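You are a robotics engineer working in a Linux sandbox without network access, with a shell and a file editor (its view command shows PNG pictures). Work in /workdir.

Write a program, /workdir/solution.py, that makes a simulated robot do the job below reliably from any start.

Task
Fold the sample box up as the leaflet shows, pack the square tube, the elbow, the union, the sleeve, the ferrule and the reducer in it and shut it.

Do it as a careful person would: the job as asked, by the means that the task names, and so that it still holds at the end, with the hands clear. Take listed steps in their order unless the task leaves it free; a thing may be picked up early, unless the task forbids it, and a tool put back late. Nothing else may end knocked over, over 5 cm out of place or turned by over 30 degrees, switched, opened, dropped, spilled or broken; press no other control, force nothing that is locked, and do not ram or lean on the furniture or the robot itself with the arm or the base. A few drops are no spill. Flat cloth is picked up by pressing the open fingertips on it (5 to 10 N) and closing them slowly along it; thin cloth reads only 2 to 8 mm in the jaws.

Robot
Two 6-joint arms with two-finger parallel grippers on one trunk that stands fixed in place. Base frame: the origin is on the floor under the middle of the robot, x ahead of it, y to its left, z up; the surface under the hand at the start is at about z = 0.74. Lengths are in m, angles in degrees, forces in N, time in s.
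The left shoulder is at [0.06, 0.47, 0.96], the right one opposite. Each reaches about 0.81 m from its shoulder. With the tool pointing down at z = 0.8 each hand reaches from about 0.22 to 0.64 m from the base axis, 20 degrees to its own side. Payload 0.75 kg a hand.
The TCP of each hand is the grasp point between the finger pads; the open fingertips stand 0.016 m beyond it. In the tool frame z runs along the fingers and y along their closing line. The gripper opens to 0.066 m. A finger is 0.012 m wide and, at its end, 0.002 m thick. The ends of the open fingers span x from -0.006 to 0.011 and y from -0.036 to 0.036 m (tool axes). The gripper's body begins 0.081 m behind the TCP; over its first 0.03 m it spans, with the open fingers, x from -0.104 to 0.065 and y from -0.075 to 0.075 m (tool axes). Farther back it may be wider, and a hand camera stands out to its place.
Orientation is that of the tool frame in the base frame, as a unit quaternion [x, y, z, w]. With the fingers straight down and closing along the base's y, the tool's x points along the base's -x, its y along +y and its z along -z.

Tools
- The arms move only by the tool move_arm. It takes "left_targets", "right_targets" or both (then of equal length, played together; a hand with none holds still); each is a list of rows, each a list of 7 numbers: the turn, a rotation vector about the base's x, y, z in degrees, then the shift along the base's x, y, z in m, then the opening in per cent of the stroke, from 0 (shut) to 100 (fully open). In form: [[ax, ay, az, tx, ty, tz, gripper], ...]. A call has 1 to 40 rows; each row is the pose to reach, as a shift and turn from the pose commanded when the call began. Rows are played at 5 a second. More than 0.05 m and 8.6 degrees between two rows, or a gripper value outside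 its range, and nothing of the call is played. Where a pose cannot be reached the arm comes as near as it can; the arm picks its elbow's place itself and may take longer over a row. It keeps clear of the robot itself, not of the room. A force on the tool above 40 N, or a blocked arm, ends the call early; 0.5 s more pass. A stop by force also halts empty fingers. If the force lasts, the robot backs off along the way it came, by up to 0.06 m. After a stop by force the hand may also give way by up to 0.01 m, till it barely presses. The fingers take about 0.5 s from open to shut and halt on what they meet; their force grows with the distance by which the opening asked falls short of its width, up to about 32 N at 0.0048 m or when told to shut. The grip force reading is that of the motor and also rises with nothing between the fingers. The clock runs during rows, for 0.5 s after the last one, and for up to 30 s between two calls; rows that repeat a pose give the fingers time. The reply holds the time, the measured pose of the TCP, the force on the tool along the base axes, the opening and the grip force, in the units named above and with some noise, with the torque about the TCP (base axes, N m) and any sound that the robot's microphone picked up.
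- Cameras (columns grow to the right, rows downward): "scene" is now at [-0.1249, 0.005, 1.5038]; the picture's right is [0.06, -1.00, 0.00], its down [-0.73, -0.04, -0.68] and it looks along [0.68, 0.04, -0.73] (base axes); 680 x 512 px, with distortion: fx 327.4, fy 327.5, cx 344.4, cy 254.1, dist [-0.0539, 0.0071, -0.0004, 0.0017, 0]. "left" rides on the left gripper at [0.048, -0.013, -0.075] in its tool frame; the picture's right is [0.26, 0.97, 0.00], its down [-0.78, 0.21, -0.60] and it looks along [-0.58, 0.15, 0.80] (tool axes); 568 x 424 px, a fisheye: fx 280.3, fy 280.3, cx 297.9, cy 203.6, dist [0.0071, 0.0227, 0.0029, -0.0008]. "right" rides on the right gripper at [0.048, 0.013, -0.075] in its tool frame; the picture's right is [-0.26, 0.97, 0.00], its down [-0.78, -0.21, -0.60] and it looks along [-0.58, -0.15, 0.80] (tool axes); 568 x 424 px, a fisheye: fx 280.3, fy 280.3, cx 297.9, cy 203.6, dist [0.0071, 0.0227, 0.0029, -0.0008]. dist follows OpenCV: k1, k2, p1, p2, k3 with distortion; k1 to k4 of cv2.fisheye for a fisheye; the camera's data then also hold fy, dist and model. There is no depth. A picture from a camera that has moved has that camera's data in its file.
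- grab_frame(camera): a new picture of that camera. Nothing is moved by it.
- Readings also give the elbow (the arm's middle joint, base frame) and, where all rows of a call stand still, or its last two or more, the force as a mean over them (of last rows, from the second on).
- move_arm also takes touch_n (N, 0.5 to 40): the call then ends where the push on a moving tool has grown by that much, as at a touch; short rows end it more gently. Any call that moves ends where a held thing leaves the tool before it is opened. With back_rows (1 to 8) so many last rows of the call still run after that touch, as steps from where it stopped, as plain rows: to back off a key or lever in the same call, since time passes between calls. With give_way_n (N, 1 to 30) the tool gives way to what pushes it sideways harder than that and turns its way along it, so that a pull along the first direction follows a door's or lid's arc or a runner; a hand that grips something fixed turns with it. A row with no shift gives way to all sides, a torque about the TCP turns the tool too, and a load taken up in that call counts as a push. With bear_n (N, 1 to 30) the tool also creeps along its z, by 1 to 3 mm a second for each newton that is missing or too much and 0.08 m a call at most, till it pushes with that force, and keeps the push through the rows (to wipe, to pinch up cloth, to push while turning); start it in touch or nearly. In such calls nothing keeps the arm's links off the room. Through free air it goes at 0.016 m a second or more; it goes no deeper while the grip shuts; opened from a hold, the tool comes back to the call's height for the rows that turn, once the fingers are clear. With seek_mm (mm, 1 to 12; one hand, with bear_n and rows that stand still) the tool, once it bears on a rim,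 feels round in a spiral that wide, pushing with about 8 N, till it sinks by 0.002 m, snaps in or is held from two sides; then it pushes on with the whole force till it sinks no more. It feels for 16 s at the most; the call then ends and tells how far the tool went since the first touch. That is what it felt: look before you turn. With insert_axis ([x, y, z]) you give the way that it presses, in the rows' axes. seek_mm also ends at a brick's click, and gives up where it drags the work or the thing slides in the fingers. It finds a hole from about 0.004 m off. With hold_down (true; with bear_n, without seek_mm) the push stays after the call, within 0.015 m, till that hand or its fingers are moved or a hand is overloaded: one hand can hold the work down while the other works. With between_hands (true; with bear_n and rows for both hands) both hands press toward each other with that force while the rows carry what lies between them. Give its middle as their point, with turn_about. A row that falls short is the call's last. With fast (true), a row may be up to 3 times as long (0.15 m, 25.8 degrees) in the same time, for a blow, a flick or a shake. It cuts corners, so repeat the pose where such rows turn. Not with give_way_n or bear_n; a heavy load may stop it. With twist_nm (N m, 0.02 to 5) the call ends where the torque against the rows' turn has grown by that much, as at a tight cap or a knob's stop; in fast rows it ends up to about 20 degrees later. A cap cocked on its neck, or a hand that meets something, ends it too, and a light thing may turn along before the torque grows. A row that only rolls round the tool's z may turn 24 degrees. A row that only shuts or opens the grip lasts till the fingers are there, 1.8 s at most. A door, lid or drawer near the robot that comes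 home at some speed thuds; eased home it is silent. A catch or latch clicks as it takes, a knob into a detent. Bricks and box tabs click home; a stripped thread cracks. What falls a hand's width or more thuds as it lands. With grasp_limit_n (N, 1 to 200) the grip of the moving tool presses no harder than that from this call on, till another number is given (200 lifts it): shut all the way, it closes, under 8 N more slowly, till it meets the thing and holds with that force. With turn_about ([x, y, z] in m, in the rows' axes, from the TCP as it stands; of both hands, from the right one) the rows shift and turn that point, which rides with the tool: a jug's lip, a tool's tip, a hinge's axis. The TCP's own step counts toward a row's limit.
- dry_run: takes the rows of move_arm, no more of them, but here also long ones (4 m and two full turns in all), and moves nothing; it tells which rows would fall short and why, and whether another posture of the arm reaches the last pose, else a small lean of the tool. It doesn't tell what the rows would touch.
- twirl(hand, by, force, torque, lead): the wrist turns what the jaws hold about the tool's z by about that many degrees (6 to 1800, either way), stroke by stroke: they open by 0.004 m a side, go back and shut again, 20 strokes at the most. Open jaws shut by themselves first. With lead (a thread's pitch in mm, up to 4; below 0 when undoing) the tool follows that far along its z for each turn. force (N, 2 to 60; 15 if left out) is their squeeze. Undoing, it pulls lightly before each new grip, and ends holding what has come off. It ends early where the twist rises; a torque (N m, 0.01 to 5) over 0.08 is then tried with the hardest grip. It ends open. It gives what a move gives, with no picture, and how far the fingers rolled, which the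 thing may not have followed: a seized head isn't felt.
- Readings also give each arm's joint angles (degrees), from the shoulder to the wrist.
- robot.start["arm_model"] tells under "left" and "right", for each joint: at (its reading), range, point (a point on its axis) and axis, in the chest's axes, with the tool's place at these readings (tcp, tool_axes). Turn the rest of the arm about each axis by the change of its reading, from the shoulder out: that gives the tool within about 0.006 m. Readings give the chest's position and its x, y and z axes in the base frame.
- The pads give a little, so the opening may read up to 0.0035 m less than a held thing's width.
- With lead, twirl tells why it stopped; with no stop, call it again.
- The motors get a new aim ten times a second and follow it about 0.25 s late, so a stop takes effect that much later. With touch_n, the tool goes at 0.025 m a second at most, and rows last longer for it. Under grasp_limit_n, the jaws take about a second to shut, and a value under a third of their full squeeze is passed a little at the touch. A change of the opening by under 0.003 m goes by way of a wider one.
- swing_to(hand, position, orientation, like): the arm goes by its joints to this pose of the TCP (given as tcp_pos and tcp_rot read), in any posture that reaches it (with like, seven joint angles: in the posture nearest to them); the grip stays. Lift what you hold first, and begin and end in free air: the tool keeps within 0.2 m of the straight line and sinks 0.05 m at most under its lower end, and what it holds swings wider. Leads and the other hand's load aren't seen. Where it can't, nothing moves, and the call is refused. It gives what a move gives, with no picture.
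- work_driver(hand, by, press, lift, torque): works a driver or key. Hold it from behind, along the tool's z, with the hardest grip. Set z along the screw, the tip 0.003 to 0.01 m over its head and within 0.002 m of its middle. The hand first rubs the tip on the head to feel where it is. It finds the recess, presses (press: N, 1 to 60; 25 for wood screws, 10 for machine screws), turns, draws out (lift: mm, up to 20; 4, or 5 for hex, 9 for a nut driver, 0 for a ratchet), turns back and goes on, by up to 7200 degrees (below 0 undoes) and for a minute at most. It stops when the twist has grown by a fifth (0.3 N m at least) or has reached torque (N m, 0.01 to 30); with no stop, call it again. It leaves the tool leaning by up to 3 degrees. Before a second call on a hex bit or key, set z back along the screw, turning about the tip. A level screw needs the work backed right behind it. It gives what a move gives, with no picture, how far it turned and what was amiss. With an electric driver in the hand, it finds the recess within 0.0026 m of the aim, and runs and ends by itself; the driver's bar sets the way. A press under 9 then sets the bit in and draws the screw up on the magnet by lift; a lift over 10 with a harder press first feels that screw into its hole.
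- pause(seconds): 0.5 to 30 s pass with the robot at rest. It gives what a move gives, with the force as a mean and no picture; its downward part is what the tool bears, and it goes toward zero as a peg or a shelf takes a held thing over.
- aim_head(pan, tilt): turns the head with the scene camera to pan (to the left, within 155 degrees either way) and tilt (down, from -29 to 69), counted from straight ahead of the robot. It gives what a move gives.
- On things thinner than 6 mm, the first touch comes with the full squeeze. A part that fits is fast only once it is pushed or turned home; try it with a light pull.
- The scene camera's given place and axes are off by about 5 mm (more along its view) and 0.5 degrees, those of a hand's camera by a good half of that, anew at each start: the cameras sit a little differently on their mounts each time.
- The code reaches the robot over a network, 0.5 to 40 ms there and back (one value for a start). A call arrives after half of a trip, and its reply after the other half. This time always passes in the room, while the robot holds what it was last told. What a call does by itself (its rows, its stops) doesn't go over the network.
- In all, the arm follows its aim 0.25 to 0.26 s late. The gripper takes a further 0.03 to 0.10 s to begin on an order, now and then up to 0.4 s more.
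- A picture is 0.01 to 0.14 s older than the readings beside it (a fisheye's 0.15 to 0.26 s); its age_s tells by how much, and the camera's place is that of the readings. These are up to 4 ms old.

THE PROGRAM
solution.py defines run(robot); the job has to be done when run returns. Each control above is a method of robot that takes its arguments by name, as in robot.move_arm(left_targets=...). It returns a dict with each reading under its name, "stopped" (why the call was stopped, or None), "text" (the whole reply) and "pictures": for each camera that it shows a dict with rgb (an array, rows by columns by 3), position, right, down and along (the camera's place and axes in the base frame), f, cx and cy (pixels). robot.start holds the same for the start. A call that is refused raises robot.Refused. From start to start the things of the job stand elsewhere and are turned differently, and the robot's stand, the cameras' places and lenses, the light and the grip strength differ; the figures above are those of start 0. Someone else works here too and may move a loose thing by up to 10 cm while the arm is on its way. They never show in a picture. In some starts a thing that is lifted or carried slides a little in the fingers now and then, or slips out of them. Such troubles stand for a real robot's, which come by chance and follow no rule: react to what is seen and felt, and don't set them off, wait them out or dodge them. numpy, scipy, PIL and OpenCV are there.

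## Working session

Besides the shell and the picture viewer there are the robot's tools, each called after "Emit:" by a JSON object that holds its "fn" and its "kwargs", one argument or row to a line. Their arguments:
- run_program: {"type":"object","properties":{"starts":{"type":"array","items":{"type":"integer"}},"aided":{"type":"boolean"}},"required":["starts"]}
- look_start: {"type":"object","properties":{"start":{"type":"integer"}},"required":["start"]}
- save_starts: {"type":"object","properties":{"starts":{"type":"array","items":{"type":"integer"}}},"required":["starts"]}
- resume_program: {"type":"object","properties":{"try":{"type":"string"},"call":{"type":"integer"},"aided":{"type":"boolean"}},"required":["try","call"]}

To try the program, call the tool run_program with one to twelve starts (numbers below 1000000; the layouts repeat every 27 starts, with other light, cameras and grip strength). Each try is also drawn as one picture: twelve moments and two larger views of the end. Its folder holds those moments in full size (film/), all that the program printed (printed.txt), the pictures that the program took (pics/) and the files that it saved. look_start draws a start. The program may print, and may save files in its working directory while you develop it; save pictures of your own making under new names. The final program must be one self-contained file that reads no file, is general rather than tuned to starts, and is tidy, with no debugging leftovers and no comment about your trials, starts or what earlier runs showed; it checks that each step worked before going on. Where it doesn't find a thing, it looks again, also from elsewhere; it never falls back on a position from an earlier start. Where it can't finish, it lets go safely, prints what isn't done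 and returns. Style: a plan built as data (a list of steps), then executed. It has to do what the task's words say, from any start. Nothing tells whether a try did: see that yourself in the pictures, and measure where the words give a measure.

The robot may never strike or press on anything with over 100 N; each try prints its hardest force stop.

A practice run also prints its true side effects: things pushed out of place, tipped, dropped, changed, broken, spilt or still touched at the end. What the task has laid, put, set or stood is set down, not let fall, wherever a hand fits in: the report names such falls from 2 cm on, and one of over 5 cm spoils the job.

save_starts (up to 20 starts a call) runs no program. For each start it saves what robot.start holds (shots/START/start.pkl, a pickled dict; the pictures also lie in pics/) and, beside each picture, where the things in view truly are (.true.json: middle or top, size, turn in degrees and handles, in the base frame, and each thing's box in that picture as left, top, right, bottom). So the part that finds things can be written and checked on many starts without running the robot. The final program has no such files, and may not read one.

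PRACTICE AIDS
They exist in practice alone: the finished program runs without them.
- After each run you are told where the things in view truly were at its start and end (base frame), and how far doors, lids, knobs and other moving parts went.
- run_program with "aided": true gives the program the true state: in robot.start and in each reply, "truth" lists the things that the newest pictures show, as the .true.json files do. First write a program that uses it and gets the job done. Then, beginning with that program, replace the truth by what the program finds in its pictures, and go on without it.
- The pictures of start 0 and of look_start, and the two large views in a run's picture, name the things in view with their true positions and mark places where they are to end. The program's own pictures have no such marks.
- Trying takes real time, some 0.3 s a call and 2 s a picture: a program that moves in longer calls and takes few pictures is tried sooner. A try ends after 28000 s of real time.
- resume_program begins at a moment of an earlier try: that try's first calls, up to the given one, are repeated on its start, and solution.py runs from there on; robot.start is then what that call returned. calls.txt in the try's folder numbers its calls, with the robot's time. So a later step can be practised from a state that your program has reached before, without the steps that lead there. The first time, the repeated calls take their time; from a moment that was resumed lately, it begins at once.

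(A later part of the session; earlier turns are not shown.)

Emit:
{"fn": "run_program", "kwargs": {
  "starts": [12,10,7],
  "aided": true
}}

```text
start 12: the program ran to its end; ended at 768 s after 451 calls; force stops 2, the hardest at 40 N; side effects: none; picture: runs/078_start12/film.png
truly, at the start (base frame, m): sample box middle [0.409, 0.037, 0.741], turned -180.0 degrees; square tube middle [0.642, 0.426, 0.75], turned 44.0 degrees; sample box inside top [0.409, 0.036, 0.742], turned -180.0 degrees; elbow middle [0.422, 0.386, 0.752], turned -74.0 degrees; union middle [0.674, 0.343, 0.755], turned -92.0 degrees; sleeve middle [0.631, -0.371, 0.75], turned 3.0 degrees; ferrule middle [0.408, -0.326, 0.751], turned -142.0 degrees; reducer middle [0.309, -0.344, 0.755], turned -159.0 degrees; sample box inner wall middle [0.408, 0.198, 0.741], turned to -0.0 degrees (shut 90.0, open 0.0); sample box wall top middle [0.408, 0.169, 0.741], turned to -0.0 degrees (shut 90.0, open 0.0); sample box front wall middle [0.408, 0.139, 0.741], turned to -0.0 degrees (shut 90.0, open 0.0); sample box right lid wing middle [0.292, -0.167, 0.741], turned to 0.0 degrees (shut 90.0, open 0.0); sample box right front ear middle [0.281, 0.138, 0.741], turned to -0.0 degrees (shut 90.0, open 0.0); sample box right back ear middle [0.282, -0.064, 0.741], turned to 0.0 degrees (shut 90.0, open 0.0); sample box lid middle [0.41, -0.162, 0.741], turned to 0.0 degrees (shut 90.0, open 0.0); sample box back wall middle [0.41, -0.064, 0.741], turned to -0.0 degrees (shut 90.0, open 0.0)
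truly, at the end (base frame, m): sample box middle [0.41, 0.106, 0.741], turned -179.0 degrees; square tube middle [0.642, 0.426, 0.75], turned 44.0 degrees; sample box inside top [0.41, 0.104, 0.742], turned -179.0 degrees; elbow middle [0.422, 0.386, 0.752], turned -74.0 degrees; union middle [0.674, 0.343, 0.755], turned -92.0 degrees; sleeve middle [0.631, -0.371, 0.75], turned 3.0 degrees; ferrule middle [0.446, -0.397, 0.751], turned -170.0 degrees; reducer middle [0.348, -0.416, 0.755], turned 171.0 degrees; sample box lid flap middle [0.413, -0.178, 0.76], turned to 56.6 degrees (shut 90.0, open 0.0); sample box inner wall middle [0.409, 0.266, 0.741], turned to 1.2 degrees (shut 90.0, open 0.0); sample box wall top middle [0.409, 0.237, 0.741], turned to -1.1 degrees (shut 90.0, open 0.0); sample box front wall middle [0.409, 0.207, 0.741], turned to -0.1 degrees (shut 90.0, open 0.0); sample box right front ear middle [0.282, 0.206, 0.744], turned to 0.2 degrees (shut 90.0, open 0.0); sample box right lid wing middle [0.315, -0.099, 0.762], turned to 92.1 degrees (shut 90.0, open 0.0); sample box left front ear middle [0.496, 0.178, 0.778], turned to 91.4 degrees (shut 90.0, open 0.0); sample box lid middle [0.412, -0.094, 0.741], turned to 0.0 degrees (shut 90.0, open 0.0)
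truly, parts that move: sample box inner wall turns from 90 (shut) to 0 (open) degrees: -0 at the start, -0.9 to 13.8 on the way, 1.2 at the end; sample box wall top turns from 90 (shut) to 0 (open) degrees: -0 at the start, -1.2 to 10.8 on the way, -1.1 at the end; sample box front wall turns from 90 (shut) to 0 (open) degrees: -0 at the start, -0.2 to 0.5 on the way, -0.1 at the end; sample box right lid wing turns from 90 (shut) to 0 (open) degrees: 0 at the start, 0 to 172 on the way, 92.1 at the end; sample box right front ear turns from 90 (shut) to 0 (open) degrees: -0 at the start, -0 to 0.4 on the way, 0.2 at the end; sample box right back ear turns from 90 (shut) to 0 (open) degrees: 0 at the start, 0 to 0.6 on the way, 0.4 at the end; sample box lid turns from 90 (shut) to 0 (open) degrees: 0 at the start, -0.2 to 0.2 on the way, 0 at the end; sample box back wall turns from 90 (shut) to 0 (open) degrees: -0 at the start, -0.1 to 0.4 on the way, -0.1 at the end
7 F21=16 25:-25,-3.9 g57/6 F23=25 + [101 0.93 moved 16 10 Lside 83 Lfe -23/-22 Lbe -23]
  [139 move_arm] stopped in row 6 (left hand): the force on the tool passed its limit at 40 N 
4 139 [107 0.90] [113 0.92] r:-7,-1.7=5 6:-8,-1.9 g66/14 F26=5 16:-19,-5.2 g53/0 F21=1 FAIL r:-10,-1.6=6 6:-10,-1.7 g66/15 F28=6 16:-10,-2.7 g65/14 F37=14
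stand the near side wall up: stopped in row 6 (left hand): the force on the tool passed its limit at 40 N (the readings are from after the stop); the commanded pose is now the measured one
NOT DONE stand the near side wall up
5 167 [150 0.88] [156 0.89 Lbe -20/-18] [167 0.91 Lfe 94]
6 177 [177 0.91 Rfe 1/0]
fold the near front ear in: the fold is not as it should be
NOT DONE fold the near front ear in
7 188 [188 0.90 Lbe 90]
8 198 [198 0.90 Rbe 0]
fold the near back ear in: the fold is not as it should be
NOT DONE fold the near back ear in
  [269 move_arm] stopped in row 3 (left hand): the force on the tool passed its limit at 40 N 
9 269 r:-2,-1.8=2=3 6:-3,-2.1 g66/15 F26=2=3 16:-3,-2.6 g65/14 F32=8=7 26:-15,-7.4 g51/0 F25=1 FAIL r:-4,-1.8=2=3 6:-5,-1.9 g66/15 F26=3=3 16:-4,-2.4 g65/14 F31=8=7 26:-4,-2.8 g65/15 F38=14=11 36:-16,-9.4 g49/0 F27=1 FAIL r:-5,-2.0=2=3 6:-6,-2.0 g66/15 F26=2=3 16:-5,-2.5 g65/14 F35=8=7 26:-17,-7.1 g51/0 F26=1 FAIL r:-6,-1.6=2=3 6:-6,-1.7 g66/15 F25=3=3 16:-6,-2.4 g65/14 F34=8=7 26:-18,-7.5 g51/0 F25=1 FAIL r:-7,-2.1=2=3 6:-7,-2.2 g66/14 F23=2=3 16:-6,-2.5 g65/13 F32=8=7 26:-6,-2.6 g64/15 F38=13=10
crease the inner wall: stopped in row 3 (left hand): the force on the tool passed its limit at 40 N (the readings are from after the stop); the commanded pose is now the measured one
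NOT DONE crease the inner wall
10 326 [279 0.89 Lside 81/81 Lfe 95/92 Lbe 90/91] w2.3 w1.9 w1.3 w1.0 w0.1 w0.2 w0.2 clicks 0 [326 0.89 front -0/0 top -7/0 inner 10/1]
roll the front wall over the ears: the fold is not as it should be
NOT DONE roll the front wall over the ears
11 370 [333 0.86] r:-5,-1.7=6 6:-8,-1.8 g63/16 F21=6 16:-17,-4.5 g53/0 F19=1 FAIL r:-10,-1.7=6 6:-12,-2.1 g62/16 F20=6 16:-15,-3.2 g57/8 F17=13 25:-14,-4.1 g57/6 F24=21 + [370 0.93 moved 7 6 Lwing 93/92]
12 419 [376 0.89] [382 0.90] r:-3,-1.8=5 6:-4,-1.9 g66/15 F28=5 16:-15,-4.7 g53/0 F20=1 FAIL r:-6,-1.9=5 6:-6,-2.1 g66/15 F28=5 16:-6,-2.5 g65/15 F31=14 25:-6,-3.0 g65/15 F30=23 + [419 0.93 moved 16 3 Rwing 93/92]
13 451 [425 0.88] r:-2,-1.9=6 6:-2,-1.9 g66/15 F27=6 16:-2,-2.3 g65/16 F32=15 25:-2,-2.4 g64/15 F37=24 + [451 0.92 flap 51/57]
DONE t 767.9

start 10: the program ran to its end; ended at 739 s after 409 calls; force stops 0; side effects: none; picture: runs/078_start10/film.png
truly, at the start (base frame, m): sample box middle [0.416, -0.04, 0.741], turned 28.0 degrees; square tube middle [0.338, 0.325, 0.75], turned -141.0 degrees; sample box inside top [0.415, -0.039, 0.742], turned 28.0 degrees; elbow middle [0.563, 0.3, 0.752], turned -120.0 degrees; union middle [0.638, -0.095, 0.755], turned 57.0 degrees; sleeve middle [0.312, -0.533, 0.75], turned -92.0 degrees; ferrule middle [0.474, -0.352, 0.751], turned 138.0 degrees; reducer middle [0.349, -0.43, 0.755], turned 151.0 degrees; sample box back wall middle [0.368, 0.049, 0.741], turned to -0.0 degrees (shut 90.0, open 0.0); sample box lid middle [0.321, 0.135, 0.741], turned to -0.0 degrees (shut 90.0, open 0.0); sample box right lid wing middle [0.423, 0.195, 0.741], turned to 0.0 degrees (shut 90.0, open 0.0); sample box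 left lid wing middle [0.215, 0.082, 0.741], turned to 0.0 degrees (shut 90.0, open 0.0); sample box right back ear middle [0.48, 0.109, 0.741], turned to 0.0 degrees (shut 90.0, open 0.0); sample box left back ear middle [0.255, -0.012, 0.741], turned to 0.0 degrees (shut 90.0, open 0.0); sample box lid flap middle [0.276, 0.218, 0.741], turned to 0.0 degrees (shut 90.0, open 0.0); sample box right side middle [0.529, 0.021, 0.741], turned to -0.0 degrees (shut 90.0, open 0.0)
truly, at the end (base frame, m): sample box middle [0.396, -0.125, 0.741], turned -1.0 degrees; square tube middle [0.347, 0.357, 0.75], turned 179.0 degrees; sample box inside top [0.396, -0.124, 0.742], turned -1.0 degrees; elbow middle [0.565, 0.383, 0.752], turned -40.0 degrees; union middle [0.575, -0.385, 0.755], turned -1.0 degrees; sleeve middle [0.312, -0.533, 0.75], turned -92.0 degrees; ferrule middle [0.479, -0.363, 0.751], turned 123.0 degrees; reducer middle [0.349, -0.43, 0.755], turned 151.0 degrees; sample box left front ear middle [0.321, -0.198, 0.771], turned to 88.1 degrees (shut 90.0, open 0.0); sample box lid flap middle [0.399, 0.159, 0.76], turned to 55.2 degrees (shut 90.0, open 0.0); sample box inner wall middle [0.395, -0.285, 0.741], turned to 0.1 degrees (shut 90.0, open 0.0); sample box wall top middle [0.395, -0.256, 0.741], turned to -0.1 degrees (shut 90.0, open 0.0); sample box front wall middle [0.395, -0.227, 0.741], turned to -0.0 degrees (shut 90.0, open 0.0); sample box right front ear middle [0.476, -0.206, 0.774], turned to 73.7 degrees (shut 90.0, open 0.0); sample box left lid wing middle [0.302, 0.079, 0.762], turned to 92.3 degrees (shut 90.0, open 0.0); sample box left side middle [0.292, -0.124, 0.768], turned to 83.8 degrees (shut 90.0, open 0.0)
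truly, parts that move: sample box back wall turns from 90 (shut) to 0 (open) degrees: -0 at the start, -0.2 to 0.3 on the way, -0.1 at the end; sample box lid turns from 90 (shut) to 0 (open) degrees: -0 at the start, -0.2 to 0.2 on the way, 0.1 at the end; sample box right lid wing turns from 90 (shut) to 0 (open) degrees: 0 at the start, 0 to 172 on the way, 92.1 at the end; sample box left lid wing turns from 90 (shut) to 0 (open) degrees: 0 at the start, 0 to 172 on the way, 92.3 at the end; sample box right back ear turns from 90 (shut) to 0 (open) degrees: 0 at the start, -31.4 to 172 on the way, 90 at the end; sample box left back ear turns from 90 (shut) to 0 (open) degrees: 0 at the start, -64.9 to 172 on the way, 90.2 at the end; sample box lid flap turns from 90 (shut) to 0 (open) degrees: 0 at the start, 0 to 108.1 on the way, 55.2 at the end; sample box right side turns from 90 (shut) to 0 (open) degrees: -0 at the start, -0 to 152.3 on the way, 75.7 at the end
0 27 
1 29 <29 squ 0.83 e5 elb 1.03 e10 uni 1.10 e8 sle 1.12 e11 fer 1.14 e10 red 1.63 e9>
2 65 (31 fer 1.16 d3 e8) gap 24.6 gap 24.6 (38 fer 1.16 d2 e7) (40 squ 0.80 d1 e3) gap 19.1 gap 19.1 (47 squ 0.91 d2 e3) (49 elb 1.52 d2 e9) gap 23.3 gap 23.3 (56 elb 1.41 d1 e9) (58 uni 1.12 d3 e10) gap 33.4 gap 33.4 (65 uni 0.98 d2 e9)
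3 116 [71 0.82] [77 0.83] [83 0.84] r:-6,-2.0=5 6:-19,-3.5 g53/0 F17=1 FAIL r:-11,-2.1=6 6:-14,-2.2 g63/16 F31=6 16:-15,-3.4 g59/9 F26=14 25:-16,-4.8 g56/7 F25=21 + [116 0.91 moved 12 5 Rside 80 Rfe -18 Rbe -18]
4 152 [122 0.85 Rfe -17/-16] [128 0.88] r:-3,-2.7=5 6:-4,-3.0 g66/15 F26=5 16:-4,-3.4 g65/13 F32=14 25:-4,-4.2 g64/14 F36=23 + [152 0.89 Lside 83 Lfe -28/-28 Lbe -31/-32]
5 169 [158 0.86 Rbe -17/-15] [169 0.88 Rfe 92]
6 179 [179 0.88 Lfe 88/89 Lbe -23/-20]
7 189 [189 0.87 Rbe 92]
8 199 [199 0.86 Lbe 91/91]
9 267 r:-0,-2.2=2=3 6:-1,-2.4 g66/15 F25=2=3 16:-0,-3.3 g65/13 F31=8=6 26:-11,-7.9 g52/0 F26=1 FAIL r:-2,-2.4=2=3 6:-2,-2.4 g66/16 F26=2=3 16:-2,-3.0 g65/13 F32=8=7 26:-14,-7.9 g51/0 F28=1 FAIL r:-3,-2.0=2=3 6:-3,-2.1 g66/15 F25=2=3 16:-3,-2.7 g65/16 F27=8=7 26:-14,-8.0 g51/0 F26=1 FAIL r:-4,-2.4=2=3 6:-4,-2.2 g66/16 F26=3=3 16:-4,-2.7 g66/14 F36=8=7 26:-15,-7.8 g51/0 F31=1 FAIL r:-5,-2.0=2=3 6:-5,-2.4 g66/15 F26=2=3 16:-4,-3.3 g65/14 F35=8=7 26:-17,-8.0 g51/0 F29=1 FAIL
crease the inner wall: an edge could not be lifted off the table
NOT DONE crease the inner wall
10 321 [274 0.79 Rside 80/80 Rfe 92/90 Rbe 91/90 Lside 85/84] w0.0 w0.2 w0.1 w0.0 w0.1 w0.0 w0.0 clicks 0 [321 0.84 front -1/0 top -5/0 inner 6/-0]
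roll the front wall over the ears: the fold is not as it should be
NOT DONE roll the front wall over the ears
11 354 [328 0.82 Rfe 91/74] r:-2,-1.4=4 6:-5,-1.7 g62/14 F29=4 16:-8,-2.9 g57/9 F26=10 25:-7,-3.6 g56/8 F26=18 + [354 0.87 Rfe 89/74 Rwing 93]
12 386 [360 0.84 Rfe 89/74 Rwing 93/92] r:-1,-1.7=6 6:-2,-1.9 g66/15 F26=6 16:-1,-2.3 g65/16 F29=14 25:-1,-2.7 g64/16 F33=24 + [386 0.87 Rfe 87/74 Lwing 92/92]
13 409 r:-1,-1.5=6 6:-2,-1.6 g66/15 F27=6 16:-1,-2.2 g65/16 F29=15 25:-1,-2.2 g64/15 F34=24 + [409 0.87 flap 52/55 Rfe 84/74]
DONE t 738.6

start 7: the program ran to its end; ended at 748 s after 429 calls; force stops 1, the hardest at 40 N; side effects: none; picture: runs/078_start7/film.png
truly, at the start (base frame, m): sample box middle [0.442, 0.01, 0.741], turned 180.0 degrees; square tube middle [0.298, 0.448, 0.75], turned -30.0 degrees; sample box inside top [0.442, 0.009, 0.742], turned 180.0 degrees; elbow middle [0.475, 0.386, 0.752], turned -103.0 degrees; union middle [0.596, 0.264, 0.755], turned 92.0 degrees; sleeve middle [0.518, -0.3, 0.752], turned 121.0 degrees; ferrule middle [0.389, -0.353, 0.751], turned -144.0 degrees; reducer middle [0.466, -0.507, 0.755], turned -48.0 degrees; sample box lid middle [0.441, -0.19, 0.741], turned to 0.0 degrees (shut 90.0, open 0.0); sample box right lid wing middle [0.323, -0.193, 0.741], turned to -0.0 degrees (shut 90.0, open 0.0); sample box back wall middle [0.442, -0.092, 0.741], turned to -0.0 degrees (shut 90.0, open 0.0); sample box right back ear middle [0.314, -0.091, 0.741], turned to -0.0 degrees (shut 90.0, open 0.0); sample box lid flap middle [0.441, -0.284, 0.741], turned to -0.0 degrees (shut 90.0, open 0.0); sample box right front ear middle [0.315, 0.112, 0.741], turned to -0.0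 degrees (shut 90.0, open 0.0); sample box left lid wing middle [0.56, -0.194, 0.741], turned to 0.0 degrees (shut 90.0, open 0.0); sample box right side middle [0.314, 0.01, 0.741], turned to -0.0 degrees (shut 90.0, open 0.0)
truly, at the end (base frame, m): sample box middle [0.408, 0.113, 0.741], turned -179.0 degrees; square tube middle [0.298, 0.448, 0.75], turned -30.0 degrees; sample box inside top [0.408, 0.112, 0.742], turned -179.0 degrees; elbow middle [0.475, 0.386, 0.752], turned -103.0 degrees; union middle [0.578, 0.354, 0.755], turned 0.0 degrees; sleeve middle [0.527, -0.383, 0.75], turned 107.0 degrees; ferrule middle [0.386, -0.386, 0.751], turned -160.0 degrees; reducer middle [0.466, -0.507, 0.755], turned -48.0 degrees; sample box right front ear middle [0.333, 0.185, 0.771], turned to 89.7 degrees (shut 90.0, open 0.0); sample box lid flap middle [0.411, -0.17, 0.76], turned to 57.4 degrees (shut 90.0, open 0.0); sample box inner wall middle [0.406, 0.273, 0.741], turned to 1.0 degrees (shut 90.0, open 0.0); sample box wall top middle [0.407, 0.244, 0.741], turned to -0.9 degrees (shut 90.0, open 0.0); sample box front wall middle [0.407, 0.215, 0.741], turned to 0.0 degrees (shut 90.0, open 0.0); sample box left front ear middle [0.493, 0.186, 0.778], turned to 90.0 degrees (shut 90.0, open 0.0); sample box right lid wing middle [0.313, -0.091, 0.762], turned to 92.1 degrees (shut 90.0, open 0.0); sample box right side middle [0.304, 0.112, 0.768], turned to 83.9 degrees (shut 90.0, open 0.0)
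truly, parts that move: sample box lid turns from 90 (shut) to 0 (open) degrees: 0 at the start, -0.2 to 0.2 on the way, 0.1 at the end; sample box right lid wing turns from 90 (shut) to 0 (open) degrees: -0 at the start, -0 to 172 on the way, 92.1 at the end; sample box back wall turns from 90 (shut) to 0 (open) degrees: -0 at the start, -0.3 to 0.8 on the way, -0.1 at the end; sample box right back ear turns from 90 (shut) to 0 (open) degrees: -0 at the start, -64.6 to 172 on the way, 89.9 at the end; sample box lid flap turns from 90 (shut) to 0 (open) degrees: -0 at the start, -0.2 to 111.5 on the way, 57.4 at the end; sample box right front ear turns from 90 (shut) to 0 (open) degrees: -0 at the start, -58.5 to 172 on the way, 89.7 at the end; sample box left lid wing turns from 90 (shut) to 0 (open) degrees: 0 at the start, 0 to 172 on the way, 92.1 at the end; sample box right side turns from 90 (shut) to 0 (open) degrees: -0 at the start, -0 to 160.3 on the way, 83.9 at the end
0 27 
1 29 <29 squ 0.77 e6 elb 1.04 e6 uni 0.98 e7 sle 1.01 e5 fer 1.12 e6 red 1.50 e7>
2 56 (31 fer 1.23 d4 e9) gap 23.8 gap 23.8 (38 fer 1.31 d3 e10) (40 sle 1.14 d5 e10) gap 31.2 gap 31.2 (47 sle 1.25 d2 e13) (49 uni 1.41 d2 e5) gap 31.4 gap 31.4 (56 uni 1.62 d2 e3)
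3 103 [62 0.86] [68 0.84] r:-4,-1.5=5 6:-8,-1.6 g62/17 F24=4 16:-18,-4.3 g54/0 F18=1 FAIL r:-9,-1.3=6 6:-12,-1.4 g62/17 F22=6 16:-14,-3.4 g57/7 F26=13 25:-14,-3.8 g56/8 F24=22 + [103 0.92 Lside 84 Lfe -29 Lbe -28]
4 152 [109 0.88 Lfe -25/-22] [115 0.87 Lbe -26/-24] r:-5,-0.9=5 6:-6,-0.9 g65/16 F26=5 16:-6,-1.7 g64/15 F34=14 25:-17,-6.1 g52/0 F30=3 FAIL r:-8,-0.9=6 6:-9,-0.9 g66/16 F28=6 16:-9,-1.8 g65/14 F38=15 25:-9,-2.5 g64/15 F39=24 + [152 0.91 Rside 84 Rfe -28/-28 Rbe -31/-31]
5 169 [158 0.89] [169 0.91 Lfe 93]
6 179 [179 0.89 Rfe 91/91]
7 189 [189 0.88 Lbe 91]
8 199 [199 0.89 Rbe 91/91]
  [241 move_arm] stopped in row 3 (left hand): the force on the tool passed its limit at 40 N 
9 241 r:-1,-1.5=2=3 6:-1,-1.6 g65/16 F25=2=3 16:-0,-2.0 g65/14 F30=8=7 26:-12,-6.8 g51/0 F26=1 FAIL r:-2,-1.3=2=3 6:-2,-1.3 g65/16 F25=2=3 16:-1,-2.1 g65/14 F33=8=7 26:-13,-6.9 g52/0 F26=1 FAIL r:-2,-1.1=3=3 6:-3,-1.4 g66/16 F28=3=3 16:-3,-2.0 g65/14 F36=8=7 26:-2,-2.1 g64/15 F38=14=11
crease the inner wall: stopped in row 3 (left hand): the force on the tool passed its limit at 40 N (the readings are from after the stop); the commanded pose is now the measured one
NOT DONE crease the inner wall
10 298 [251 0.83 Rside 86/85 Lside 82/81 Lfe 93/90 Lbe 91/92] w2.4 w1.8 w1.9 w1.4 w1.1 w1.3 w0.7 clicks 0 [298 0.85 front -1/0 top -6/-0 inner 8/1]
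roll the front wall over the ears: the fold is not as it should be
NOT DONE roll the front wall over the ears
11 342 [305 0.84] r:-5,-2.1=6 6:-8,-2.8 g62/15 F19=6 16:-17,-4.6 g54/0 F21 FAIL r:-12,-1.8=6 6:-16,-2.6 g61/16 F17=4 16:-17,-3.7 g57/8 F25=11 25:-17,-4.3 g56/8 F26=20 + [342 0.87 moved 9 6 Lwing 93]
12 391 [348 0.84 Lwing 93/92] [354 0.86] r:-4,-1.4=4 6:-4,-1.7 g65/14 F25=4 16:-15,-4.0 g53/0 F21=1 FAIL r:-6,-1.0=5 6:-6,-1.6 g66/15 F30=5 16:-6,-2.3 g65/13 F35=14 25:-6,-2.8 g64/14 F38=23 + [391 0.87 Rwing 93/92]
13 429 [397 0.84] [403 0.84] r:-1,-2.0=6 6:-2,-2.2 g66/16 F26=6 16:-1,-2.5 g65/14 F30=16 25:-1,-2.2 g64/14 F34=25 + [429 0.88 flap 49/57]
DONE t 748.3
```

```bash
cd /workdir; ls; wc -l src/*.py tools/*.py; ls runs | tail -20
```

```text
exp
pics
runs
shots
solution.py
src
start0
tools
   165 src/a_geom.py
   184 src/b_arm.py
   220 src/c_box.py
   139 src/d_rig.py
    52 src/e_calib.py
   192 src/f_parts.py
    68 src/f_track.py
   506 src/g_job.py
   194 src/h_pack.py
    71 src/y_plan.py
    10 src/z_run.py
    36 tools/ba.py
     6 tools/build.py
    33 tools/cam.py
   167 tools/dev.py
     8 tools/ed.py
    53 tools/flat.py
    23 tools/fric.py
    25 tools/kin.py
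    25 tools/kp.py
    22 tools/lib.py
    16 tools/mont.py
    15 tools/resid.py
    39 tools/slots.py
  2269 total
067_start12
068_start12
069_start12
070_start12
071_start12
072_start10
072_start12
072_start7
073_start12
074_start12
075_start12
076_start10
076_start12
076_start7
077_start10
077_start12
077_start7
078_start10
078_start12
078_start7
```

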